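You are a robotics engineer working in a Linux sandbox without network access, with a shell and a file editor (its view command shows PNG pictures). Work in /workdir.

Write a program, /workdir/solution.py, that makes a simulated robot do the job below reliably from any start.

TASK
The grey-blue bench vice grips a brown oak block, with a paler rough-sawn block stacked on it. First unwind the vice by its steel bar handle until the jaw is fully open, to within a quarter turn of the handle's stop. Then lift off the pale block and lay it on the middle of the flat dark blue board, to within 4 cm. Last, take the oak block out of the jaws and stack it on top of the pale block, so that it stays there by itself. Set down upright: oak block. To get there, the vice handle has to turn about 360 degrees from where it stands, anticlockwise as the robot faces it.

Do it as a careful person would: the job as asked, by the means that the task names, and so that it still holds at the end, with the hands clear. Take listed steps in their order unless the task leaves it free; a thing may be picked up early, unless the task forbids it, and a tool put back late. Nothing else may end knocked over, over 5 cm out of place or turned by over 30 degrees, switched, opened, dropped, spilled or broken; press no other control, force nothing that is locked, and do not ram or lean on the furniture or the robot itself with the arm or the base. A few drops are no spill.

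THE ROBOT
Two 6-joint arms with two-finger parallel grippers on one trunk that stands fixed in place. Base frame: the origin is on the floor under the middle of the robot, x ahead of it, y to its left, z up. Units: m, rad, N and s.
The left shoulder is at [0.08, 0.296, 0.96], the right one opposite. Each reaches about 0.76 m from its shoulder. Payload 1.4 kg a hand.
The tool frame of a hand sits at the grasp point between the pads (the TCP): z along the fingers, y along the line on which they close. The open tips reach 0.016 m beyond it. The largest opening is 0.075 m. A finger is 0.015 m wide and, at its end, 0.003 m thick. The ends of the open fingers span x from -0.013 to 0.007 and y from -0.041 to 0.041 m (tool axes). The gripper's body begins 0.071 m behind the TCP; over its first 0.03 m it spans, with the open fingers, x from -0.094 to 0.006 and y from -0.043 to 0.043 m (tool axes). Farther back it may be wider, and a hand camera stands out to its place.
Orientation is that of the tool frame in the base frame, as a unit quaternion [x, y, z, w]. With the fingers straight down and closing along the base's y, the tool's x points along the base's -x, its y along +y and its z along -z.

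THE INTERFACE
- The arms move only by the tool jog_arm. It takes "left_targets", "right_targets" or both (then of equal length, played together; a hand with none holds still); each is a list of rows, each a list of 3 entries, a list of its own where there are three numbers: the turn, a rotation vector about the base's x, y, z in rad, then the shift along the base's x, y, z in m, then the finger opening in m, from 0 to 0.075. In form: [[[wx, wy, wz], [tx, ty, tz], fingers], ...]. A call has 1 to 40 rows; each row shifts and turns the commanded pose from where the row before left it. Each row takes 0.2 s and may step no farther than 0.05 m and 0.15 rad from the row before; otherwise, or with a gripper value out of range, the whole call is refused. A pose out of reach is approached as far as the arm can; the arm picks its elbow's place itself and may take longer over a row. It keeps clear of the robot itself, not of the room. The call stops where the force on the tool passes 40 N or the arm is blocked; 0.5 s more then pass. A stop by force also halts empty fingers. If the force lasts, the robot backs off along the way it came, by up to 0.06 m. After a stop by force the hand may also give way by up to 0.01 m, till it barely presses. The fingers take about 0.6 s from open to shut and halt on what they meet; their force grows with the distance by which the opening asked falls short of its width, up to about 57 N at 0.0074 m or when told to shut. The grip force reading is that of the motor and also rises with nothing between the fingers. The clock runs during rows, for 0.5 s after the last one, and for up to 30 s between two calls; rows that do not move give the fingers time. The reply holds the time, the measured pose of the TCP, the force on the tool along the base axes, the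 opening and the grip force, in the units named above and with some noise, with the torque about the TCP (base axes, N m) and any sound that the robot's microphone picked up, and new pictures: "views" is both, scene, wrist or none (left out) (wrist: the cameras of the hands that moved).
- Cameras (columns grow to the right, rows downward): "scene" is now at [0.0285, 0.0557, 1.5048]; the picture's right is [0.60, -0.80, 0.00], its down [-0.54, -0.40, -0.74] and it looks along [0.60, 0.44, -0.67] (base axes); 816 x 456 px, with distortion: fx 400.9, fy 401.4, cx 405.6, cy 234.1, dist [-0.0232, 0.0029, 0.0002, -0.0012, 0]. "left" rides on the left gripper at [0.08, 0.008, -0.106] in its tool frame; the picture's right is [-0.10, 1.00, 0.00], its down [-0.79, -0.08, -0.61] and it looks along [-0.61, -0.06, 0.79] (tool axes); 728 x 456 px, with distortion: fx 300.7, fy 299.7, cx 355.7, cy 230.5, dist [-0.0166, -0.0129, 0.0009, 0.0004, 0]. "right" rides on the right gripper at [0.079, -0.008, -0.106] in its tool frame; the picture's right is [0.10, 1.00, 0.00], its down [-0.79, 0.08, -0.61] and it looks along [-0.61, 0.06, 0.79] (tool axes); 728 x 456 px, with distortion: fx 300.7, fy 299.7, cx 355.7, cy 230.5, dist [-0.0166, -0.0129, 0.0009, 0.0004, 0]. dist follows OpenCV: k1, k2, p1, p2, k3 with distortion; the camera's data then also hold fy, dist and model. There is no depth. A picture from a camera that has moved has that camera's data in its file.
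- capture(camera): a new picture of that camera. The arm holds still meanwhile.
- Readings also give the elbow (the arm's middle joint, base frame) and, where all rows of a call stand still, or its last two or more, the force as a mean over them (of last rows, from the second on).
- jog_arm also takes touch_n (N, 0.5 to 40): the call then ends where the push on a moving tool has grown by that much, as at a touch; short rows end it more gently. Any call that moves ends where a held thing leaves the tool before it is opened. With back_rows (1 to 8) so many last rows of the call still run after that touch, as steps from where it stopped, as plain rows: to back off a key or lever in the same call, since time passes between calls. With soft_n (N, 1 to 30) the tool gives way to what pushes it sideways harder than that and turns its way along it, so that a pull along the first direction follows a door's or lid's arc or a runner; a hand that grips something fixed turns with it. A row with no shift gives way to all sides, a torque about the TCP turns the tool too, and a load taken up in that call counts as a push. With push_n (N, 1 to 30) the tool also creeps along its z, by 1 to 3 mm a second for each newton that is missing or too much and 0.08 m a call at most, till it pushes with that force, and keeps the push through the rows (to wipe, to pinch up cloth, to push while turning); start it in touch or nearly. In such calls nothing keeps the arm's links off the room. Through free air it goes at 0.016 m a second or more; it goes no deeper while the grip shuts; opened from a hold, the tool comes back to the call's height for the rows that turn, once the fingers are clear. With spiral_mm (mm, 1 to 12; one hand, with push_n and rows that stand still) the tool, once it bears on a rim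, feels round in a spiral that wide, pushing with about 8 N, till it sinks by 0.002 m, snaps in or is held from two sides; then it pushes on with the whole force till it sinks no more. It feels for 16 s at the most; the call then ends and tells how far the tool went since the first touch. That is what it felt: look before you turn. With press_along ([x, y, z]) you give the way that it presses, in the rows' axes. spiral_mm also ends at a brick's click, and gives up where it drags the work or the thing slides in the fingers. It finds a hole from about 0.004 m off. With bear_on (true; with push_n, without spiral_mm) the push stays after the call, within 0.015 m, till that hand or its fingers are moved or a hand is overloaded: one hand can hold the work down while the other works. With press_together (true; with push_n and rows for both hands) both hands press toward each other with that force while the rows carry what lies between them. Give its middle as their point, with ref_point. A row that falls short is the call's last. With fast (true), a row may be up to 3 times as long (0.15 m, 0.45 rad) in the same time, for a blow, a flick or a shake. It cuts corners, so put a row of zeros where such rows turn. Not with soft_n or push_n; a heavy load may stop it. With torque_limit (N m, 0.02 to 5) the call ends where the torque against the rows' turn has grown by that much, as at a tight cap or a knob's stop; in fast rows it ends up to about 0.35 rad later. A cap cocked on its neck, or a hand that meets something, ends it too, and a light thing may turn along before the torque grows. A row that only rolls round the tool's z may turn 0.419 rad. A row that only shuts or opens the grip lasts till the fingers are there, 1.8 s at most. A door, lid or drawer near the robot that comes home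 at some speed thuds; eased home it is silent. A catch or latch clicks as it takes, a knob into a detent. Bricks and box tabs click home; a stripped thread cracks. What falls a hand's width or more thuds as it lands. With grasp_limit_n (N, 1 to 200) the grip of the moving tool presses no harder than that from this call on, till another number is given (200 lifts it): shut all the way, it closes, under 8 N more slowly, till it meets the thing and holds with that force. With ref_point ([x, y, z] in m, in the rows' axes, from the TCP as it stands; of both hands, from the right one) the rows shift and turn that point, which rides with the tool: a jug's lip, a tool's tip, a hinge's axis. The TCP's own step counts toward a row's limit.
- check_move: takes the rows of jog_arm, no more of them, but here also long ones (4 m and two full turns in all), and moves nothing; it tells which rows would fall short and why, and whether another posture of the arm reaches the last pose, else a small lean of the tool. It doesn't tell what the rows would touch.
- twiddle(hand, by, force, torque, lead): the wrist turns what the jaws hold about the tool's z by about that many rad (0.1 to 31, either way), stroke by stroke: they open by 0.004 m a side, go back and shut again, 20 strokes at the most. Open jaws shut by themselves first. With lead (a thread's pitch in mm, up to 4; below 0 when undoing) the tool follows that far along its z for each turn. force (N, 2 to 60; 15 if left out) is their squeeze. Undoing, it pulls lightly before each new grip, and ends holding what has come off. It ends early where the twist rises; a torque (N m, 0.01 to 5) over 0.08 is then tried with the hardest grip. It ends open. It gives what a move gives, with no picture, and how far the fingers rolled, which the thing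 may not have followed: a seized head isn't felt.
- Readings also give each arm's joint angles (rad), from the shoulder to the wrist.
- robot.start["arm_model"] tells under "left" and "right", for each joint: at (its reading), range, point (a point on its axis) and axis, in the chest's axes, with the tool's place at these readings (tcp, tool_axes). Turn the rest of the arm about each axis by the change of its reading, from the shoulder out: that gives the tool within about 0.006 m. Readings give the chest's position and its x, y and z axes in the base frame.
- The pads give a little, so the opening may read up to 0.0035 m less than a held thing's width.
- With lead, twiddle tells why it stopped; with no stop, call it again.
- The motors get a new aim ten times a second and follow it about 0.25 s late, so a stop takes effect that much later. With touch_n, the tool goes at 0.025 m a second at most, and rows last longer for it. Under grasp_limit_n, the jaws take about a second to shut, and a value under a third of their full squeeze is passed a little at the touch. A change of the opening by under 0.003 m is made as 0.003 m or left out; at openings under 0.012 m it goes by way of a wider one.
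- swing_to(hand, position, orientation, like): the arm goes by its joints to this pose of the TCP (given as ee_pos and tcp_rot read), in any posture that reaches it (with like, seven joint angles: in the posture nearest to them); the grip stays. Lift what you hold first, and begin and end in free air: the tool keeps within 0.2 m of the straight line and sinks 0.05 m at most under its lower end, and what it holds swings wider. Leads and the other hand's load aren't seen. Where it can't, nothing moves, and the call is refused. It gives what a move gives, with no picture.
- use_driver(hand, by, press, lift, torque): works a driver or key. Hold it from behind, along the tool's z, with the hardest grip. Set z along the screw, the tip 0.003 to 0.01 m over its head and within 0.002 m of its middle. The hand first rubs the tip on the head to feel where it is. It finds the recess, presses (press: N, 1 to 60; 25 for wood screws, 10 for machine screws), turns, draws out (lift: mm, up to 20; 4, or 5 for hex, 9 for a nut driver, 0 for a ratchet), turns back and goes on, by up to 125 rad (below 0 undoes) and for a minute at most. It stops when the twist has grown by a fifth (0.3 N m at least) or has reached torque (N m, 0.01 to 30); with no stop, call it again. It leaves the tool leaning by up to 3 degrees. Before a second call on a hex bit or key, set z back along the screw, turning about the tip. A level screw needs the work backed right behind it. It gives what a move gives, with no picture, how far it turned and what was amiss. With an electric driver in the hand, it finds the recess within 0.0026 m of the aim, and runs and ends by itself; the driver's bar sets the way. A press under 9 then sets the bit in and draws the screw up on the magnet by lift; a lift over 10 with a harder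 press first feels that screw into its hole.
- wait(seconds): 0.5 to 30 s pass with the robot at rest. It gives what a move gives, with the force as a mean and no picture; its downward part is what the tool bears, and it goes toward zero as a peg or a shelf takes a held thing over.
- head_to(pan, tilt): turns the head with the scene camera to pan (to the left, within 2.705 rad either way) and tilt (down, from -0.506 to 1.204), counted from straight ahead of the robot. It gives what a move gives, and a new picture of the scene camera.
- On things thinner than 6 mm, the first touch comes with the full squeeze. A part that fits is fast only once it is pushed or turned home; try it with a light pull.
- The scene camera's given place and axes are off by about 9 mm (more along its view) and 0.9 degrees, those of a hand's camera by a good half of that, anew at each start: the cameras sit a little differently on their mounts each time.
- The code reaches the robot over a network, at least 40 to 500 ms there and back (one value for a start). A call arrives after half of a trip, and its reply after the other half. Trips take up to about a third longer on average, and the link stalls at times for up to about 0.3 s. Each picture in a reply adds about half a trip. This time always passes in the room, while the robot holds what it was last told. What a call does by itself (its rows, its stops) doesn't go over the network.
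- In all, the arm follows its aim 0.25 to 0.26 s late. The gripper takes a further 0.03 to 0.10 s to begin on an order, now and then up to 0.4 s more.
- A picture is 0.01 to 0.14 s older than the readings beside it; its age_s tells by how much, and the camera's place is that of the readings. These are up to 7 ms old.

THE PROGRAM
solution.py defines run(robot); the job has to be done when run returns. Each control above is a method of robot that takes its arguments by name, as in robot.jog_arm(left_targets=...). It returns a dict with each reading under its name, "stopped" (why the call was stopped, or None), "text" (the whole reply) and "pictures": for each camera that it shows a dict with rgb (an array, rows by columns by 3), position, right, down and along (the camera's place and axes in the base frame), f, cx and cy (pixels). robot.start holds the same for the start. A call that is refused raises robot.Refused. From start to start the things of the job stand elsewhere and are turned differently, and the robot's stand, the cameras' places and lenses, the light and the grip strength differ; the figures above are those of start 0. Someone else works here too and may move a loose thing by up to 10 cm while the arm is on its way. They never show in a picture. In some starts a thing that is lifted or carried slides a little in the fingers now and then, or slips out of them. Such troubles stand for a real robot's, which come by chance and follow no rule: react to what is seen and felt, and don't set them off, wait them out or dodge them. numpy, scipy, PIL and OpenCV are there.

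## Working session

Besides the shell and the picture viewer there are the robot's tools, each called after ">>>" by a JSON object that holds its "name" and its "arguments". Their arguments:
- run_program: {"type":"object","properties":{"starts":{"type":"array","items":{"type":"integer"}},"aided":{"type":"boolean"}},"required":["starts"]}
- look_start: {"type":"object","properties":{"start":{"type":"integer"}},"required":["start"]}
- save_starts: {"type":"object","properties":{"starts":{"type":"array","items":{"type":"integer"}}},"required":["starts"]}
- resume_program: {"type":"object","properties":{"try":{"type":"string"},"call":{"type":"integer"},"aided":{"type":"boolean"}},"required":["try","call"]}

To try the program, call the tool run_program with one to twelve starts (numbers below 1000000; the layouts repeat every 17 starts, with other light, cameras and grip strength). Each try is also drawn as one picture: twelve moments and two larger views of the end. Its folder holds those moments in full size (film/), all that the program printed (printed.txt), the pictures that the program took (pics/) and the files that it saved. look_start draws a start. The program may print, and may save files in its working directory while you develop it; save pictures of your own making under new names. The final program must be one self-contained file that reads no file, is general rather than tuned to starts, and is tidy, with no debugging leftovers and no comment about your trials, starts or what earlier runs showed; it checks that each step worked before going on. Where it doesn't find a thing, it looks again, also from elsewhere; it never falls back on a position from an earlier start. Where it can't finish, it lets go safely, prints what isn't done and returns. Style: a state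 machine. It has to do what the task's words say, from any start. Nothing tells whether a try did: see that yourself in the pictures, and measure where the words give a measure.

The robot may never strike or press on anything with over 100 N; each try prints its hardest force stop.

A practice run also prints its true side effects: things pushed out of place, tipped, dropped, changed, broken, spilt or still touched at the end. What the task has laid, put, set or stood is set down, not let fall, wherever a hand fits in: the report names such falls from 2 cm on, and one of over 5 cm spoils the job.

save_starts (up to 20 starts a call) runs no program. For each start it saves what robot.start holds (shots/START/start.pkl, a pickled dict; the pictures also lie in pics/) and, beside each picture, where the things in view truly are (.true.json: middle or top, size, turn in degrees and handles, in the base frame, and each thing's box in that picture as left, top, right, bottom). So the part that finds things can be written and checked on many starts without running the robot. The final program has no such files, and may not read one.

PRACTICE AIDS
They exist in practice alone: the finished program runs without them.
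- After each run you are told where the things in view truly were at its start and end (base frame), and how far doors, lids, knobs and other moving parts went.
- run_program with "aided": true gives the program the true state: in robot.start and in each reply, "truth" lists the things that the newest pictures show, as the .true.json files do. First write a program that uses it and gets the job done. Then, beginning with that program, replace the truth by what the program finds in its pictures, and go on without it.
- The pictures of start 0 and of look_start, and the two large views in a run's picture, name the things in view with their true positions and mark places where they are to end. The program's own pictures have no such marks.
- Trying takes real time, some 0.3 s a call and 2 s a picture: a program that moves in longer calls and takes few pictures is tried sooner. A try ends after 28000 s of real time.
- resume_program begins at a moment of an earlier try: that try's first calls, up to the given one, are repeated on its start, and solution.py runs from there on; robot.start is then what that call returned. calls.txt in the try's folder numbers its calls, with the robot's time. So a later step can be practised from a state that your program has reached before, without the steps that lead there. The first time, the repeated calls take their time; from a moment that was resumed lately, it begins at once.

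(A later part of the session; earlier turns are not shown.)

View /tmp/z.png

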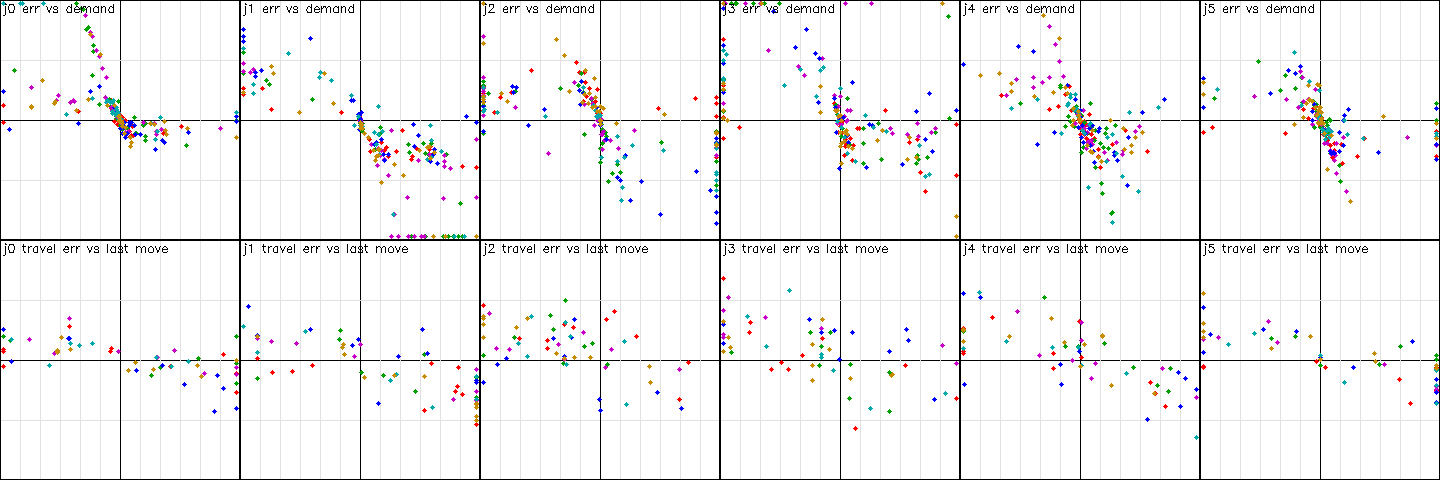

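```bash
cd /workdir && ls -la . src dev && wc -l src/*.py && cat src/1_*.py src/2_*.py
```

```text
.:
total 104
drwxr-xr-x  8 agent agent  4096 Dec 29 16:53 .
drwxr-xr-x 22 root  root   4096 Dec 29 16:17 ..
drwxr-xr-x  3 agent agent  4096 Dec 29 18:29 dev
drwxr-xr-x  2 agent agent  4096 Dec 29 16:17 pics
drwxr-xr-x 13 agent agent  4096 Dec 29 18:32 runs
drwxr-xr-x 22 agent agent  4096 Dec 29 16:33 shots
-rw-r--r--  1 agent agent 70473 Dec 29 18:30 solution.py
drwxr-xr-x  2 agent agent  4096 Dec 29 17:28 src
drwxr-xr-x  3 agent agent  4096 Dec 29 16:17 start0

dev:
total 136
drwxr-xr-x 3 agent agent  4096 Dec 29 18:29 .
drwxr-xr-x 8 agent agent  4096 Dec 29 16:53 ..
drwxr-xr-x 2 agent agent  4096 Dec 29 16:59 __pycache__
-rwxr-xr-x 1 agent agent   263 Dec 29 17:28 build.sh
-rw-r--r-- 1 agent agent  1468 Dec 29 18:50 common.py
-rw-r--r-- 1 agent agent  4180 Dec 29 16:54 dims.py
-rw-r--r-- 1 agent agent   625 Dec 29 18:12 ed.py
-rw-r--r-- 1 agent agent  1217 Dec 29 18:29 fits.py
-rw-r--r-- 1 agent agent  5108 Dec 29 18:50 harness.py
-rw-r--r-- 1 agent agent  1922 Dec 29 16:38 kin.py
-rw-r--r-- 1 agent agent   444 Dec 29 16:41 lay.py
-rw-r--r-- 1 agent agent  3387 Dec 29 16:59 lib.py
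-rw-r--r-- 1 agent agent  1545 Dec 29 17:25 plans.py
-rw-r--r-- 1 agent agent   526 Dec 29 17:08 sheet.py
-rw-r--r-- 1 agent agent  1284 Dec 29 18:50 show.py
-rw-r--r-- 1 agent agent 65410 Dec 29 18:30 sol.py
-rw-r--r-- 1 agent agent  1801 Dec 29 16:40 viz.py

src:
total 88
drwxr-xr-x 2 agent agent  4096 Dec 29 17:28 .
drwxr-xr-x 8 agent agent  4096 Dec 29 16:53 ..
-rw-r--r-- 1 agent agent  5468 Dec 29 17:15 1_geom.py
-rw-r--r-- 1 agent agent  6270 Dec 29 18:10 2_shapes.py
-rw-r--r-- 1 agent agent 14824 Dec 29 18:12 3_vision.py
-rw-r--r-- 1 agent agent  5545 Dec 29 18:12 4_world.py
-rw-r--r-- 1 agent agent  5307 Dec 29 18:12 5_arm.py
-rw-r--r-- 1 agent agent 13796 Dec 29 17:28 6_plan.py
-rw-r--r-- 1 agent agent 14200 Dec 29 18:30 7_job.py
  146 src/1_geom.py
  123 src/2_shapes.py
  276 src/3_vision.py
  113 src/4_world.py
  130 src/5_arm.py
  269 src/6_plan.py
  321 src/7_job.py
 1378 total
"""Unwind a bench vice, lay the pale block on the dark board and stack the oak block on it."""
from dataclasses import dataclass, replace
from enum import Enum, auto
from itertools import product

import cv2
import numpy as np
from scipy.spatial.transform import Rotation

rad = np.radians
UP = np.array([0.0, 0.0, 1.0])


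# ---------------------------------------------------------------- poses (4 x 4 matrices, also in stacks)

def unit(v):
    return v / np.maximum(np.linalg.norm(v, axis=-1, keepdims=True), 1e-12)


def pose(position=(0.0, 0.0, 0.0), rotation=np.eye(3)):
    position = np.asarray(position, float)
    out = np.zeros(np.broadcast_shapes(position.shape[:-1], rotation.shape[:-2]) + (4, 4))
    out[..., :3, :3], out[..., :3, 3], out[..., 3, 3] = rotation, position, 1.0
    return out


def place_of(T):
    return T[..., :3, 3]


def turn_of(T):
    return T[..., :3, :3]


def inverse(T):
    back = np.swapaxes(turn_of(T), -1, -2)
    return pose(-(back @ place_of(T)[..., None])[..., 0], back)


def apply(T, points):
    """Points (n, 3) carried by one pose or by each of a stack of poses."""
    return np.asarray(points, float) @ np.swapaxes(turn_of(T), -1, -2) + place_of(T)[..., None, :]


def shifted(T, step):
    return pose(place_of(T) + step, turn_of(T))


def about(axis, angle):
    """Rotation matrices about x (0), y (1) or z (2)."""
    angle = np.asarray(angle, float)
    i, j = (axis + 1) % 3, (axis + 2) % 3
    out = np.zeros(angle.shape + (3, 3))
    out[..., axis, axis] = 1.0
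    out[..., i, i] = out[..., j, j] = np.cos(angle)
    out[..., j, i], out[..., i, j] = np.sin(angle), -np.sin(angle)
    return out


def spin(vector):
    return Rotation.from_rotvec(vector).as_matrix()


def spin_between(first, second):
    """Rotation vector that takes the orientation of the first pose to that of the second."""
    return Rotation.from_matrix(turn_of(second) @ np.swapaxes(turn_of(first), -1, -2)).as_rotvec()


def heading(T):
    return np.arctan2(T[..., 1, 0], T[..., 0, 0])


def flat(position, yaw):
    return pose(position, about(2, yaw))


def pointing(yaw, pitch, roll=0.0):
    """Tool orientation with the fingers toward yaw, pitched down; at roll 0 they close level."""
    return about(2, yaw) @ about(1, np.pi / 2 + np.asarray(pitch)) @ about(2, roll)


def twist(steps, pivot):
    """Motions that turn by steps[3:] about the pivot and shift by steps[:3]."""
    turns = spin(steps[..., 3:])
    return pose(steps[..., :3] + pivot - turns @ pivot, turns)


def nudged(T, step):
    """Poses shifted by step[:3] and turned about their own origins by step[3:]."""
    return pose(place_of(T) + step[:3], spin(step[3:]) @ turn_of(T))


def step_between(first, second):
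    return np.r_[place_of(second) - place_of(first), spin_between(first, second)]


def line(start, end, step=0.02, turn=0.1):
    """Evenly spaced poses from just after start to end."""
    shift, vector = place_of(end) - place_of(start), spin_between(start, end)
    count = max(1, int(np.ceil(max(np.linalg.norm(shift) / step, np.linalg.norm(vector) / turn))))
    share = np.arange(1, count + 1)[:, None] / count
    return pose(place_of(start) + share * shift, spin(share * vector) @ turn_of(start))


def polyline(poses, step=0.02, turn=0.1):
    return np.concatenate([line(a, b, step, turn) for a, b in zip(poses, poses[1:])])


# ---------------------------------------------------------------- the arms

ARM_BASE = {"left": np.array([0.06, 0.3, 0.96]), "right": np.array([0.06, -0.3, 0.96])}
SHOULDER_OUT, UPPER_ARM, WRIST_LINK = 0.02, 0.264, 0.074
FOREARM = np.array([-0.06, 0.0, 0.245])
WRIST_TO_TCP = np.array([0.044, 0.0, 0.1663])
JOINT_LOW = np.array([-2.58, -1.535, 0.035, -1.535, -1.535, -2.059])
JOINT_HIGH = np.array([2.58, 2.059, 3.054, 1.535, 1.535, 2.059])
OPEN = 0.075


def forward(side, q):
    """Tool pose, and the frames of upper arm, forearm and wrist link, at joint angles q."""
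    swivel = about(2, q[..., 0])
    upper = pose(ARM_BASE[side] + SHOULDER_OUT * swivel[..., 0], swivel @ about(1, q[..., 1]))
    fore = upper @ pose((0, 0, UPPER_ARM), about(1, q[..., 2]))
    link = fore @ pose(FOREARM, about(1, q[..., 3]))
    wrist = link @ pose((0, 0, WRIST_LINK), about(0, q[..., 4]) @ about(2, q[..., 5]))
    return wrist @ pose(WRIST_TO_TCP), (upper, fore, link)


def backward(side, T):
    """Joint angles for tool poses, and how far (m) they are inside the arm's reach and joint ranges."""
    wrist = place_of(T) - turn_of(T) @ WRIST_TO_TCP - ARM_BASE[side]
    swivel = np.arctan2(wrist[..., 1], wrist[..., 0])
    m = about(2, -swivel) @ turn_of(T)
    pitch = np.arctan2(m[..., 0, 2], m[..., 2, 2])
    out = np.hypot(wrist[..., 0], wrist[..., 1]) - SHOULDER_OUT - WRIST_LINK * np.sin(pitch)
    up = wrist[..., 2] - WRIST_LINK * np.cos(pitch)
    span, fore = np.hypot(out, up), np.linalg.norm(FOREARM)
    bend = np.arccos(np.clip((span ** 2 - UPPER_ARM ** 2 - fore ** 2) / (2 * UPPER_ARM * fore), -1, 1))
    shoulder = np.arctan2(out, up) - np.arctan2(fore * np.sin(bend), UPPER_ARM + fore * np.cos(bend))
    elbow = bend - np.arctan2(FOREARM[0], FOREARM[2])
    q = np.stack([swivel, shoulder, elbow, (pitch - shoulder - elbow + np.pi) % (2 * np.pi) - np.pi,
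                  np.arcsin(np.clip(-m[..., 1, 2], -1, 1)), np.arctan2(m[..., 1, 0], m[..., 1, 1])], -1)
    room = np.minimum(q - JOINT_LOW, JOINT_HIGH - q).min(-1)
    return q, np.minimum(UPPER_ARM + fore - span, 0.15 * room)


# ---------------------------------------------------------------- shapes of the things and of the robot

@dataclass(frozen=True)
class Solid:
    """A box, or with rod set a cylinder along its x axis."""
    frame: np.ndarray
    half: np.ndarray
    colour: str = ""
    bevel: float = 0.0
    rod: bool = False

    def moved(self, T):
        return replace(self, frame=T @ self.frame)

    def planes(self, grow=0.0):
        normals = np.concatenate([turn_of(self.frame).T, -turn_of(self.frame).T])
        return np.c_[normals, -normals @ place_of(self.frame) - np.tile(self.half, 2) - grow]

    def corners(self, grow=0.0):
        return apply(self.frame, np.array(list(product((1, -1), repeat=3))) * (self.half + grow))

    def distance(self, points):
        beyond = np.abs((points - place_of(self.frame)) @ turn_of(self.frame)) - self.half
        return np.linalg.norm(np.maximum(beyond, 0), axis=-1) + np.minimum(beyond.max(-1), 0)


def box(x, y, z, colour="", bevel=0.0):
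    limits = np.array([x, y, z], float)
    return Solid(pose(limits.mean(1)), np.ptp(limits, axis=1) / 2, colour, bevel)


def rod(frame, start, end, radius, colour):
    return Solid(frame @ pose(((start + end) / 2, 0, 0)), np.array([abs(end - start) / 2, radius, radius]), colour,
                 rod=True)


def moved(solids, T):
    return [solid.moved(T) for solid in solids]


# The loose things, each about its own middle with its length along x.
SHAPES = {"pale": Solid(pose(), np.array([0.09, 0.0225, 0.0225]), "pale"),
          "oak": Solid(pose(), np.array([0.08, 0.0225, 0.035]), "oak"),
          "board": Solid(pose(), np.array([0.15, 0.075, 0.0095]), "navy")}
WEIGHTS = {"pale": 2.0, "oak": 3.3}
BLOCK_WIDTH = 0.045

# The vice's frame lies on the bench under the gripped block, with x along the screw, away from the handle.
SCREW_HEIGHT, BAR_OUT, HUB_WIDTH, LEAD = 0.055, 0.1485, 0.026, 0.009
SEATS = {"oak": flat((0.0, 0.0, 0.095), np.pi / 2), "pale": pose((0.0, 0.0, 0.1525))}
BENCH_HEIGHT, BENCH_EDGE = 0.9, -0.085
BENCH = box((BENCH_EDGE, 0.6), (-1.2, 1.2), (-0.04, 0.0), "wood")
# The arms keep to the strip of bench round the vice; the wall and the tools to either side are kept clear of.
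STRIP = np.array([(BENCH_EDGE, 0.55), (-0.3, 0.42)])
OFF_LIMITS = (box((0.1, 0.6), (0.42, 1.2), (0.0, 0.2)), box((0.18, 0.6), (0.42, 1.2), (0.0, 0.8)),
              box((-0.02, 0.6), (-1.2, -0.3), (0.0, 0.17)), box((0.55, 0.7), (-1.2, 1.2), (0.0, 1.0)))
TRUNK = (box((-0.12, 0.06), (-0.1, 0.1), (0.0, 1.65)), box((-0.12, 0.14), (-0.4, 0.4), (0.84, 0.9)))


def jaw_travel(turned):
    return LEAD * turned / (2 * np.pi)


def vice_body(turned):
    """Foot, bed, fixed jaw, sliding jaw and nut after unwinding by this angle."""
    out = jaw_travel(turned)
    return [box((-0.06, 0.125), (-0.071, 0.071), (0.0, 0.015), "blue", 0.004),
            box((-0.068, 0.111), (-0.045, 0.045), (0.015, 0.059), "blue", 0.005),
            box((0.0265, 0.08), (-0.06, 0.06), (0.06, 0.114), "blue", 0.005),
            box((-0.064 - out, -0.0265 - out), (-0.06, 0.06), (0.06, 0.114), "blue", 0.005),
            box((-0.129 - out, -0.064 - out), (-0.03, 0.03), (0.031, 0.089), "blue", 0.005)]


def vice_handle(turned, slant):
    """Hub, bar and end caps; slant is the bar's angle from level, anticlockwise as seen from the front."""
    hub = pose((-BAR_OUT - jaw_travel(turned), 0, SCREW_HEIGHT), about(0, -slant))
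    bar = hub @ flat((0, 0, 0), np.pi / 2)
    return [rod(hub, -0.0138, 0.022, 0.0133, "steel"), rod(bar, -0.07, 0.07, 0.0057, "steel"),
            rod(bar, -0.081, -0.069, 0.0096, "black"), rod(bar, 0.069, 0.081, 0.0096, "black")]


def finger_corners(width, sign):
    outline = [(0.007, 0.016, 0.003), (-0.008, 0.016, 0.003), (0.007, -0.066, 0.03), (-0.075, -0.066, 0.03)]
    return np.array([(x, sign * (width / 2 + y), z) for x, z, thick in outline for y in (0.0, thick)])


def hand_balls(width):
    """Spheres (x, y, z, radius) in the tool frame that fill the fingers, the gripper's body and its camera."""
    finger = [(0.005, 0.002, 0.014), (-0.006, 0.002, 0.014), (0.005, 0.002, -0.004), (0.005, 0.008, -0.004),
              (-0.022, 0.004, -0.006), (0.005, 0.002, -0.025), (0.005, 0.015, -0.025), (-0.04, 0.006, -0.026),
              (0.005, 0.002, -0.045), (0.005, 0.022, -0.045), (0.005, 0.002, -0.064), (0.005, 0.029, -0.064),
              (-0.06, 0.015, -0.045), (-0.045, 0.029, -0.064), (-0.092, 0.002, -0.06), (-0.092, 0.025, -0.064)]
    balls = [(x, sign * (width / 2 + y), z, 0.002) for x, y, z in finger for sign in (1, -1)]
    balls += [(x, y, -0.076, 0.011) for x in (-0.004, -0.025, -0.045, -0.083) for y in (-0.033, -0.011, 0.011, 0.033)]
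    balls += [(-0.044, 0, z, 0.032) for z in (-0.11, -0.14, -0.17)]
    balls += [(x, 0, -0.117, 0.006) for x in (0.0, 0.02, 0.04, 0.06)] + [(0.088, 0, -0.118, 0.019)]
    return np.array(balls)


# Spheres and boxes of the upper arm, the forearm and the wrist link, each in its own frame.
LINK_BALLS = (np.array([(0, 0, z, 0.045) for z in (0.09, 0.17, 0.264)]),
              np.array([(-0.06, 0, z, 0.04) for z in (0.04, 0.1, 0.16, 0.245)]),
              np.array([(0, 0, 0.03, 0.035), (-0.06, 0, 0.074, 0.04)]))
LINK_BOXES = (box((-0.04, 0.04), (-0.05, 0.05), (-0.06, 0.3)), box((-0.095, 0.035), (-0.05, 0.05), (-0.04, 0.09)),
              box((-0.09, -0.03), (-0.035, 0.035), (0.09, 0.28)), box((-0.09, 0.03), (-0.04, 0.04), (-0.03, 0.11)))
GRIPPER_BOXES = (box((-0.094, 0.007), (-0.045, 0.045), (-0.09, -0.066)),
                 box((-0.076, -0.012), (-0.032, 0.032), (-0.2, -0.09)),
                 box((0.072, 0.104), (-0.022, 0.022), (-0.134, -0.102)))


def hand_outlines(tool, width, grow):
    """Corners of convex pieces that cover the fingers and the front of the gripper."""
    around = grow * np.concatenate([np.eye(3), -np.eye(3)])
    fingers = [(finger_corners(width, sign)[:, None] + around).reshape(-1, 3) for sign in (1, -1)]
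    return [apply(tool, corners) for corners in fingers + [GRIPPER_BOXES[0].corners(grow)]]


def arm_solids(side, tool):
    upper, fore, link = forward(side, backward(side, tool)[0])[1]
    links = [solid.moved(frame) for solid, frame in zip(LINK_BOXES, (upper, fore, fore, link))]
    return links + moved(GRIPPER_BOXES, tool)
```

```bash
cd /workdir && cat src/3_*.py
```

```text
# ---------------------------------------------------------------- seeing: models of the things are fitted to pictures

def ramp(value, zero, one):
    return np.clip((value - zero) / (one - zero), 0.0, 1.0)


COLOURS = ("blue", "navy", "oak", "pale", "wood", "steel", "black")


class View:
    """A picture, its camera and the parts of the robot (convex, by their corners) that hide things in it."""

    def __init__(self, picture, screens=()):
        axes = np.column_stack([picture["right"], picture["down"], picture["along"]])
        self.frame = pose(picture["position"], Rotation.from_matrix(axes).as_matrix())
        self.focal = np.array([picture["f"], picture.get("fy", picture["f"])])
        self.centre = np.array([picture["cx"], picture["cy"]])
        self.dist = np.asarray(picture.get("dist", np.zeros(5)), float)
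        self.size = np.array(picture["rgb"].shape[1::-1])
        log = np.log(picture["rgb"].astype(np.float32) + 8.0)
        light, blue = log.mean(2), cv2.GaussianBlur(log[..., 2] - log[..., 0], (0, 0), 0.8)
        wood = (blue < np.median(blue)) & (light > np.median(light))
        self.image = np.dstack([light - np.median(light[wood]), blue - np.median(blue[wood])])
        self.layers = {}
        clear = np.ones(self.size[::-1], np.uint8)
        for corners in screens:
            corners = corners[self.ahead(corners)]
            if len(corners) > 2:
                cv2.fillConvexPoly(clear, cv2.convexHull(np.rint(self.pixels(corners)).astype(np.int32)), 0)
        wooden = (self.image[..., 1] < 0.2) & (self.image[..., 0] > -0.8)
        self.clear = np.pad((clear | cv2.erode(wooden.astype(np.uint8), np.ones((7, 7))))[4:-4, 4:-4], 4)

    @property
    def eye(self):
        return place_of(self.frame)

    def pixels(self, points):
        local = (points - self.eye) @ turn_of(self.frame)
        depth = np.maximum(local[..., 2], 1e-3)
        x, y = np.clip(local[..., 0] / depth, -1.7, 1.7), np.clip(local[..., 1] / depth, -1.3, 1.3)
        k1, k2, p1, p2, k3 = self.dist
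        r = x * x + y * y
        gain = 1 + r * (k1 + r * (k2 + r * k3))
        bent = [x * gain + 2 * p1 * x * y + p2 * (r + 2 * x * x), y * gain + p1 * (r + 2 * y * y) + 2 * p2 * x * y]
        return np.stack(bent, -1) * self.focal + self.centre

    def ahead(self, points):
        return (points - self.eye) @ self.frame[:3, 2] > 0.01

    def shows(self, points):
        return self.ahead(points) & (self.clear.ravel()[self.index(points)] > 0)

    def hidden(self, points, hulls):
        """Which points lie behind or within one of the convex hulls."""
        out = np.zeros(len(points), bool)
        for planes in hulls:
            start = planes[:, :3] @ self.eye + planes[:, 3]
            rate = (points - self.eye) @ planes[:, :3].T
            cross = -start / np.where(np.abs(rate) < 1e-9, 1e-9, rate)
            enter = np.where(rate < 0, cross, 0.0).max(1, initial=0.0)
            out |= enter < np.where(rate >= 0, cross, 1.0).min(1, initial=1.0)
        return out

    def layer(self, blur):
        """Slopes of lightness and blueness, and the likeness to each colour, at this blur."""
        if blur not in self.layers:
            soft = cv2.GaussianBlur(self.image, (0, 0), blur)
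            slopes = np.dstack([cv2.Sobel(soft, cv2.CV_32F, dx, 1 - dx) for dx in (1, 0)]) * (blur + 0.5) / 8
            light, blue = cv2.GaussianBlur(self.image, (0, 0), 1.0).transpose(2, 0, 1)
            wood = ramp(blue, 0.35, 0.2)
            navy = ramp(blue, 0.3, 0.55) * ramp(light, -0.3, -0.6)
            likeness = [ramp(blue, 0.25, 0.55), navy, wood * (0.5 + 0.5 * ramp(blue, 0.0, -0.15)),
                        wood * ramp(blue, -0.3, -0.1) * (0.6 + 0.4 * ramp(light, -0.1, 0.25)), wood,
                        ramp(blue, 0.1, 0.3), ramp(light, -0.4, -0.8) * ramp(blue, 0.1, 0.3)]
            colours = np.dstack([cv2.GaussianBlur(plane, (0, 0), 0.6 * blur) for plane in likeness])
            slopes[self.clear == 0], colours[self.clear == 0] = 0.0, 0.3
            self.layers[blur] = slopes.reshape(-1, 4), colours.reshape(-1, len(COLOURS))
        return self.layers[blur]

    def index(self, points):
        at = np.clip(np.rint(self.pixels(points)), 0, self.size - 1).astype(int)
        return at[..., 1] * self.size[0] + at[..., 0]


def solid_edges(solid, eye):
    """The edges of a solid that can show from the eye, as pairs of ends in its own frame."""
    eye, half, edges = apply(inverse(solid.frame), [eye])[0], solid.half, []
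    if solid.rod:
        toward = np.arctan2(eye[2], eye[1])
        graze = np.arccos(min(1.0, half[1] / np.hypot(eye[1], eye[2])))
        rim = lambda x, angle: np.array([x, half[1] * np.cos(angle), half[1] * np.sin(angle)])
        edges += [(rim(-half[0], angle), rim(half[0], angle)) for angle in (toward - graze, toward + graze)]
        for x in (-half[0], half[0]):
            arc = np.linspace(-np.pi, np.pi, 11) if eye[0] / x > 1 else np.linspace(-graze, graze, 6)
            edges += [(rim(x, toward + a), rim(x, toward + b)) for a, b in zip(arc, arc[1:])]
        return edges
    axes = np.eye(3)
    for along, first, second in product(range(3), (1, -1), (1, -1)):
        normals = np.array([first * axes[(along + 1) % 3], second * axes[(along + 2) % 3]])
        middle = normals.sum(0) * (half - solid.bevel)
        sight = unit((eye - middle) * (1 - axes[along]))
        facing = normals @ sight > 0.0
        if facing.any():
            outward = unit(normals.sum(0) if facing.all() else np.cross(axes[along], sight))
            middle = middle + solid.bevel * outward * np.sign(outward @ normals.sum(0))
            reach = axes[along] * (half[along] - solid.bevel)
            edges.append((middle - reach, middle + reach))
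    return edges


def edge_points(solid, view, spacing=4.0):
    """Points along those edges, a few pixels apart, and the edges' directions there."""
    points, ways = [np.zeros((0, 3))], [np.zeros((0, 3))]
    for ends in solid_edges(solid, view.eye):
        start, end = apply(solid.frame, ends)
        length = np.linalg.norm(end - start) * view.focal[0] / np.linalg.norm((start + end) / 2 - view.eye)
        count = int(np.clip(round(length / spacing), 1, 60))
        points.append(start + (np.arange(count)[:, None] + 0.5) / count * (end - start))
        ways.append(np.tile(unit(end - start), (count, 1)))
    return np.concatenate(points), np.concatenate(ways)


def solid_faces(solid, eye):
    """Points on the faces of a solid that can show from the eye, in its own frame."""
    eye, half = apply(inverse(solid.frame), [eye])[0], solid.half
    if solid.rod:
        return np.linspace(-0.8, 0.8, 2 + int(half[0] / 0.008))[:, None] * half * (1, 0, 0)
    ticks = [np.linspace(-1, 1, 2 + min(8, int(size / 0.012))) * (size - 0.005) for size in half]
    points = [np.zeros((0, 3))]
    for axis, sign in product(range(3), (1, -1)):
        if sign * eye[axis] - half[axis] > 0.15 * np.linalg.norm(eye):
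            points.append(np.array(list(product(*[[sign * half[k]] if k == axis else ticks[k] for k in range(3)]))))
    return np.concatenate(points)


class Template:
    """What some solids show in a view: points on their edges, and coloured points on their faces."""

    def __init__(self, view, solids, others=(), anywhere=False):
        self.view = view
        points, ways, spots, colours = [], [], [], []
        for solid in solids:
            hulls = [other.planes(-0.0015) for other in [*solids, *others] if other is not solid]
            shown = lambda at: (anywhere | view.shows(at)) & ~view.hidden(at, hulls)
            edge, way = edge_points(solid, view)
            face = apply(solid.frame, solid_faces(solid, view.eye))
            keep = shown(edge)
            points.append(edge[keep])
            ways.append(way[keep])
            spots.append(face[shown(face)])
            colours.append(np.full(len(spots[-1]), COLOURS.index(solid.colour)))
        points, ways = np.concatenate(points), np.concatenate(ways)
        along = view.pixels(points + 0.001 * ways) - view.pixels(points)
        full = 0.001 * view.focal[0] / np.linalg.norm(points - view.eye, axis=1)
        broadside = np.linalg.norm(along, axis=1) > 0.25 * full
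        self.points, self.along = points[broadside], unit(along[broadside])
        self.across = self.along[:, ::-1] * (1, -1)
        self.spots, self.colours = np.concatenate(spots), np.concatenate(colours)

    def score(self, motions, blur, most=160):
        """How well the picture agrees (0 to 1) with the solids after each of these motions."""
        some = slice(None, None, 1 + len(self.points) // most)
        slope = self.view.layer(blur)[0][self.view.index(apply(motions, self.points[some]))]
        size = lambda way: np.linalg.norm(slope[..., :2] * way[some, :1] + slope[..., 2:] * way[some, 1:], axis=-1)
        edge = np.maximum(size(self.across) - 0.7 * size(self.along), 0.0)
        return 0.65 * (edge / (edge + 0.05)).mean(-1) + 0.35 * self.colour(motions, blur, most // 2)

    def colour(self, motions, blur, most):
        few = slice(None, None, 1 + len(self.spots) // most)
        return self.view.layer(blur)[1][self.view.index(apply(motions, self.spots[few])), self.colours[few]].mean(-1)

    def offsets(self, reach):
        """For each edge point, how far across (px) the picture's edge lies, and how distinct that is."""
        steps = np.arange(-reach - 1, reach + 1.01, 0.5)
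        grid = (self.view.pixels(self.points)[:, None, None] + steps[:, None, None] * self.across[:, None, None]
                + np.linspace(-3, 3, 5)[:, None] * self.along[:, None, None]).astype(np.float32)
        grid = grid.reshape(len(self.points), -1, 2)
        strip = cv2.remap(self.view.image, grid, None, cv2.INTER_LINEAR, borderMode=cv2.BORDER_REPLICATE)
        profile = strip.reshape(len(self.points), len(steps), 5, 2).mean(2)
        jump, steps = np.linalg.norm(profile[:, 3:] - profile[:, :-3], axis=-1), (steps[3:] + steps[:-3]) / 2
        peaks = (jump[:, 1:-1] >= jump[:, :-2]) & (jump[:, 1:-1] > jump[:, 2:])
        merit = peaks * jump[:, 1:-1] / (jump[:, 1:-1] + 0.15) * np.exp(-(steps[1:-1] / reach) ** 2)
        rows, best = np.arange(len(jump)), merit.argmax(1) + 1
        before, top, after = jump[rows, best - 1], jump[rows, best], jump[rows, best + 1]
        offset = steps[best] + 0.25 * (before - after) / np.minimum(before - 2 * top + after, -1e-6)
        return np.clip(offset, -reach, reach), peaks.any(1) * ramp(top, 0.025, 0.12)


@dataclass
class Fit:
    """The motion that brings a model onto a picture, and how well its edges and its colours agree there."""
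    motion: np.ndarray
    found: float = 0.0
    colour: float = 0.0
    edges: int = 0

    @property
    def merit(self):
        return self.found * self.colour * self.edges / (self.edges + 15)

    @property
    def plausible(self):
        return self.found > 0.45 and self.colour > 0.3 and self.edges >= 20


def roughly_align(template, pivot, spread, blurs):
    """The best motion within the given spread (6 x 6, shift then turn), by an evolving crowd of guesses."""
    random = np.random.default_rng(0)
    crowd = 1.2 * random.normal(size=(1200, 6))
    crowd[0] = 0.0
    for blur, rounds in zip(blurs, (6, 5, 5)):
        for _ in range(rounds):
            merit = template.score(twist(crowd @ spread.T, pivot), blur) - 0.003 * (crowd ** 2).sum(1)
            elite = crowd[np.argsort(-merit)[:40]]
            parent, first, second = elite[random.integers(len(elite), size=(3, 300))]
            noise = 0.03 * blur * random.normal(size=parent.shape) * random.random((len(parent), 1))
            crowd = np.concatenate([elite, parent + 0.7 * (first - second) * random.random((len(parent), 1)) + noise])
    return crowd[0]


def fit(view, solids, pivot, spread, others=(), blurs=(4, 2, 1)):
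    """Fit solids to a view as one rigid body that may shift, and turn about the pivot, by about spread."""
    spread = np.diag(spread) if np.ndim(spread) == 1 else spread
    template = Template(view, solids, others)
    if len(template.points) < 12 or len(template.spots) < 2:
        return Fit(pose())
    state = roughly_align(template, pivot, spread, blurs) if blurs else np.zeros(6)
    for reach in (4.0, 3.0, 2.5, 2.0, 2.0):
        motion = twist(spread @ state, pivot)
        template = Template(view, moved(solids, motion), others)
        if len(template.points) < 12 or len(template.spots) < 2:
            return Fit(pose())
        offset, weight = template.offsets(reach)
        varied = twist((state + 0.01 * np.eye(6)) @ spread.T, pivot) @ inverse(motion)
        change = view.pixels(apply(varied, template.points)) - view.pixels(template.points)
        slope, step = (change * template.across).sum(-1).T / 0.01, np.zeros(6)
        for _ in range(6):
            trust = 0.5 * weight / (1 + ((offset - slope @ step) / (0.3 * reach)) ** 2) ** 2
            step = np.linalg.solve(slope.T * trust @ slope + np.eye(6), slope.T * trust @ offset - state)
        state = state + step
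    found = float(np.mean(weight * (np.abs(offset - slope @ step) < 1.2)))
    return Fit(twist(spread @ state, pivot), found, float(template.colour(pose(), 1, 400)), len(offset))


def likely_places(view, solids, spots, yaws, count, spacing):
    """The level poses, among these spots and headings, at which the solids look most like the picture."""
    spots = spots[view.shows(spots)]
    if not len(spots):
        return []
    tiles = np.unique(np.floor(spots[:, :2] / 0.35), axis=0, return_inverse=True)[1].ravel()
    ranked = []
    for tile, yaw in product(range(tiles.max() + 1), yaws):
        near = spots[tiles == tile]
        template = Template(view, moved(solids, flat(near.mean(0), yaw)), anywhere=True)
        scores = template.score(pose(near - near.mean(0)), 3, 120)
        ranked += [(scores[k], flat(near[k], yaw)) for k in np.argsort(-scores)[:12]]
    best = []
    for _, place in sorted(ranked, key=lambda entry: -entry[0]):
        alike = (np.linalg.norm(place_of(place - other)) < spacing
                 and abs(np.cos(heading(place) - heading(other))) > 0.93 for other in best)
        if len(best) < count and not any(alike):
            best.append(place)
    return best


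def best_fit(view, solids, guesses, spread, others=(), blurs=(4, 2, 1)):
    """Fit solids, given about their own origin, from each guessed pose: the best pose and its fit."""
    fits = [(guess, fit(view, moved(solids, guess), place_of(guess), spread, others, blurs)) for guess in guesses]
    guess, best = max(fits, key=lambda entry: entry[1].merit, default=(pose(), Fit(pose())))
    return best.motion @ guess, best


def grid(*ticks):
    return np.stack(np.meshgrid(*ticks, indexing="ij"), -1).reshape(-1, len(ticks))
```

```bash
cd /workdir && cat src/4_*.py src/5_*.py
```

```text
# ---------------------------------------------------------------- what is known of the bench

def level(T):
    return flat(place_of(T), heading(T))


def apart(first, second):
    """How far (m) the ends of a block are from where they were, whichever way round it is taken."""
    ends = np.array([(0.08, 0, 0), (-0.08, 0, 0)])
    return min(np.linalg.norm(apply(first, ends) - apply(second, sign * ends), axis=1).max() for sign in (1, -1))


def tilt(T):
    return np.arccos(np.clip(T[2, 2], -1, 1))


def find_vice(view):
    """The vice's frame, from a picture of it with both blocks in their seats, or None."""
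    solids = vice_body(0.0) + [SHAPES[name].moved(seat) for name, seat in SEATS.items()]
    spots = grid(np.arange(0.3, 1.05, 0.012), np.arange(-0.7, 0.7, 0.012), [BENCH_HEIGHT])
    blueness = view.layer(4)[1][view.index(spots + 0.05 * UP), COLOURS.index("blue")]
    guesses = likely_places(view, solids, spots[blueness > 0.15], rad(np.arange(-90, 91, 15)), 14, 0.07)
    vice, best = best_fit(view, solids, guesses, (0.02, 0.02, 0.015, 0.01, 0.01, 0.1))
    return level(vice) if best.merit > 0.35 else None


class World:
    """The vice, how far it is unwound, and where the loose things were last seen."""

    def __init__(self, vice):
        self.vice, self.turned, self.slant, self.unwound = vice, 0.0, 0.0, False
        self.places = {name: vice @ seat for name, seat in SEATS.items()}

    def solid(self, name):
        return SHAPES[name].moved(self.places[name])

    def body(self):
        return moved(vice_body(self.turned), self.vice)

    def handle(self):
        return moved(vice_handle(self.turned, self.slant), self.vice)

    def solids(self, *without):
        return self.body() + self.handle() + [self.solid(name) for name in self.places if name not in without]

    def obstacles(self, *without):
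        return self.solids(*without) + moved([BENCH, *OFF_LIMITS], self.vice) + list(TRUNK)

    def hub(self):
        return self.vice @ pose((-BAR_OUT - jaw_travel(self.turned), 0, SCREW_HEIGHT))

    def offset(self, name, support):
        return place_of(inverse(self.places[support]) @ self.places[name])

    def rests_on(self, name, support):
        offset, half = self.offset(name, support), SHAPES[support].half
        return (np.abs(offset[:2]) < half[:2]).all() and abs(offset[2] - half[2] - SHAPES[name].half[2]) < 0.012

    def in_jaws(self, name):
        offset = place_of(inverse(self.vice @ SEATS["oak"]) @ self.places[name])
        return name == "oak" and (np.abs(offset) < (0.05, 0.015, 0.015)).all()

    def resting(self, name, spots):
        """Where the thing's middle would be if it rested at these spots on whatever is there."""
        spots = np.c_[spots[:, :2], np.full(len(spots), self.vice[2, 3])]
        under = {"board": [], "pale": ["board", "oak"], "oak": ["board", "pale"]}[name]
        supports = [self.solid(other) for other in under if other in self.places] + self.body() * (name != "board")
        for solid in supports:
            over = (np.abs(apply(inverse(solid.frame), spots)[:, :2]) < solid.half[:2]).all(1)
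            spots[over, 2] = np.maximum(spots[over, 2], solid.frame[2, 3] + solid.half[2])
        return spots + SHAPES[name].half[2] * UP

    def refit_vice(self, view):
        """Fit the vice, its blocks and the bench's edge again, and measure the bar's slant."""
        edge = box((BENCH_EDGE, 0.6), (-0.5, 0.5), (-0.04, 0.0), "wood").moved(self.vice)
        solids = self.body() + [self.solid(name) for name in SEATS] + [edge]
        result = fit(view, solids, place_of(self.vice), (0.012, 0.012, 0.012, 0.012, 0.012, 0.03), self.handle())
        self.vice = level(result.motion @ self.vice)
        self.places.update({name: self.vice @ seat for name, seat in SEATS.items()})
        self.slant += self.slant_error(view, pose(), rad(np.arange(-90, 90, 10)))

    def slant_error(self, view, motion, errors):
        """By which of these angles the bar stands farther round than is thought."""
        body, handle = moved(self.body(), motion), moved(self.handle()[1:], motion)
        hub = motion @ self.hub()
        turns = hub @ pose(rotation=about(0, -errors)) @ inverse(hub)
        scores = [Template(view, moved(handle, turn), body, anywhere=True).score(pose(), 2) for turn in turns]
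        return errors[np.argmax(scores)]

    def sight(self, view, name, guesses):
        spread = (0.008, 0.008, 0.003, 0.02, 0.02, 0.08)
        place, best = best_fit(view, [SHAPES[name]], guesses, spread, self.solids(name))
        return level(place), best

    def search(self, view, name):
        """The thing's place, where it last was or else anywhere on the strip of bench, or None."""
        last, here = self.sight(view, name, [self.places[name]] if name in self.places else [])
        if here.found > 0.8 and here.merit > 0.3:
            return last
        spots = apply(self.vice, grid(*[np.arange(low, high, 0.01) for low, high in STRIP], [0.0]))
        guesses = likely_places(view, [SHAPES[name]], self.resting(name, spots), rad(np.arange(0, 180, 10)), 6, 0.025)
        other, there = self.sight(view, name, guesses)
        if there.merit > max(0.3, here.merit + 0.05):
            return other
        return last if here.plausible else None

    def locate(self, view, name):
        """Look for a thing and note its place; tells whether it was found."""
        place = self.search(view, name)
        if place is not None:
            self.places[name] = place
        return place is not None

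# ---------------------------------------------------------------- driving the arms

STIFFNESS = np.array([80.0, 80.0, 80.0, 10.0, 10.0, 10.0])
PARKED = {"left": np.array([1.1, -0.35, 1.35, 0.9, 0.0, 0.0]), "right": np.array([-0.4, -0.35, 1.35, 0.9, 0.0, 0.0])}


class Trouble(Exception):
    """A step did not work."""


class Link:
    """The robot and its latest readings."""

    def __init__(self, robot):
        self.robot, self.readings = robot, dict(robot.start)

    def call(self, control, **arguments):
        try:
            reply = getattr(self.robot, control)(**arguments)
        except self.robot.Refused as refusal:
            raise Trouble(f"{control} was refused: {refusal}") from refusal
        self.readings.update(reply)
        return reply

    def tool(self, side):
        return pose(self.readings[f"{side}_ee_pos"], Rotation.from_quat(self.readings[f"{side}_tcp_rot"]).as_matrix())

    def width(self, side):
        return self.readings[f"{side}_width"]

    def view(self, camera, picture=None):
        picture = picture or self.call("capture", camera=camera)["pictures"][camera]
        if camera != "scene":
            return View(picture, hand_outlines(self.tool(camera), self.width(camera), 0.004))
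        screens = []
        for side in ARM_BASE:
            screens += hand_outlines(self.tool(side), self.width(side), 0.008)
            screens += [solid.corners(0.003) for solid in arm_solids(side, self.tool(side))]
        return View(picture, screens)


class Arm:
    """One arm, driven by poses among the things as they are seen.

    bias is how far its readings lie from that, trim makes up for friction, and the soft joints are braced
    against the weight that the hand bears at load_point.
    """

    def __init__(self, link, side):
        self.link, self.side = link, side
        self.bias, self.trim = np.zeros(6), np.zeros(6)
        self.opening, self.weight, self.load_point = OPEN, 0.0, np.zeros(3)
        self.sighted = self.adrift = False
        self.anchor()

    @property
    def tool(self):
        return nudged(self.link.tool(self.side), -self.bias)

    @property
    def width(self):
        return self.link.width(self.side)

    def joints(self, aims):
        return backward(self.side, nudged(aims, self.bias))

    def at_joints(self, q):
        return nudged(forward(self.side, q)[0], -self.bias)

    def anchor(self):
        """After a stop the robot counts its rows from where the hand is."""
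        self.command, self.aim, self.trim = self.link.tool(self.side), self.tool, np.zeros(6)

    def come_to(self):
        """The hand moves on a little after a stop; once it is free, it shows where the command has stayed."""
        if self.adrift:
            self.anchor()
            self.adrift = False

    def rebias(self, bias):
        self.aim, self.bias = nudged(nudged(self.aim, self.bias), -bias), bias

    def commands(self, aims, weights):
        q = backward(self.side, nudged(aims, self.bias + self.trim))[0]
        height = lambda angles: apply(forward(self.side, angles)[0], [self.load_point])[..., 0, 2]
        lever = (height(q[:, None] + 1e-4 * np.eye(6)) - height(q)[:, None]) / 1e-4
        return forward(self.side, np.clip(q + weights[:, None] * lever / STIFFNESS, JOINT_LOW, JOINT_HIGH))[0]

    def follow(self, aims, opening=None, weight=None, **limits):
        """Run through these poses; returns why the robot stopped short, or None."""
        aims = np.asarray(aims)
        weights = np.linspace(self.weight, self.weight if weight is None else weight, len(aims) + 1)[1:]
        self.aim, self.weight, self.opening = aims[-1], weights[-1], self.opening if opening is None else opening
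        commands = polyline([self.command, *self.commands(aims, weights)], 0.045, 0.14)
        for part in np.array_split(commands, -(-len(commands) // 40)):
            steps = [step_between(first, second) for first, second in zip([self.command, *part], part)]
            rows = [[step[3:].tolist(), step[:3].tolist(), self.opening] for step in steps]
            reply = self.link.call("jog_arm", **{f"{self.side}_targets": rows}, **limits)
            self.command = part[-1]
            if reply["stopped"] or "out of reach" in reply["text"]:
                self.anchor()
                self.adrift = True
                return reply["stopped"] or "out of reach"
        return None

    def run(self, aims, **changes):
        stopped = self.follow(aims, **changes)
        if stopped:
            raise Trouble(f"the {self.side} arm stopped: {stopped}")

    def move(self, aim, step=0.015, **changes):
        self.run(line(self.aim, aim, step, 5 * step), **changes)

    def hold(self, rows=1, **changes):
        self.run([self.aim] * rows, **changes)

    def settle(self, tolerance=0.003):
        """Trim the command until the readings agree with the aim."""
        for _ in range(4):
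            error = step_between(self.tool, self.aim)
            if np.linalg.norm(error[:3]) < tolerance and np.linalg.norm(error[3:]) < rad(2):
                return
            most = np.repeat([0.025, rad(4)], 3)
            self.trim = np.clip(self.trim + 0.8 * error, -most, most)
            self.hold(2)

    def grips(self, width):
        return abs(self.width - width) < 0.006
```

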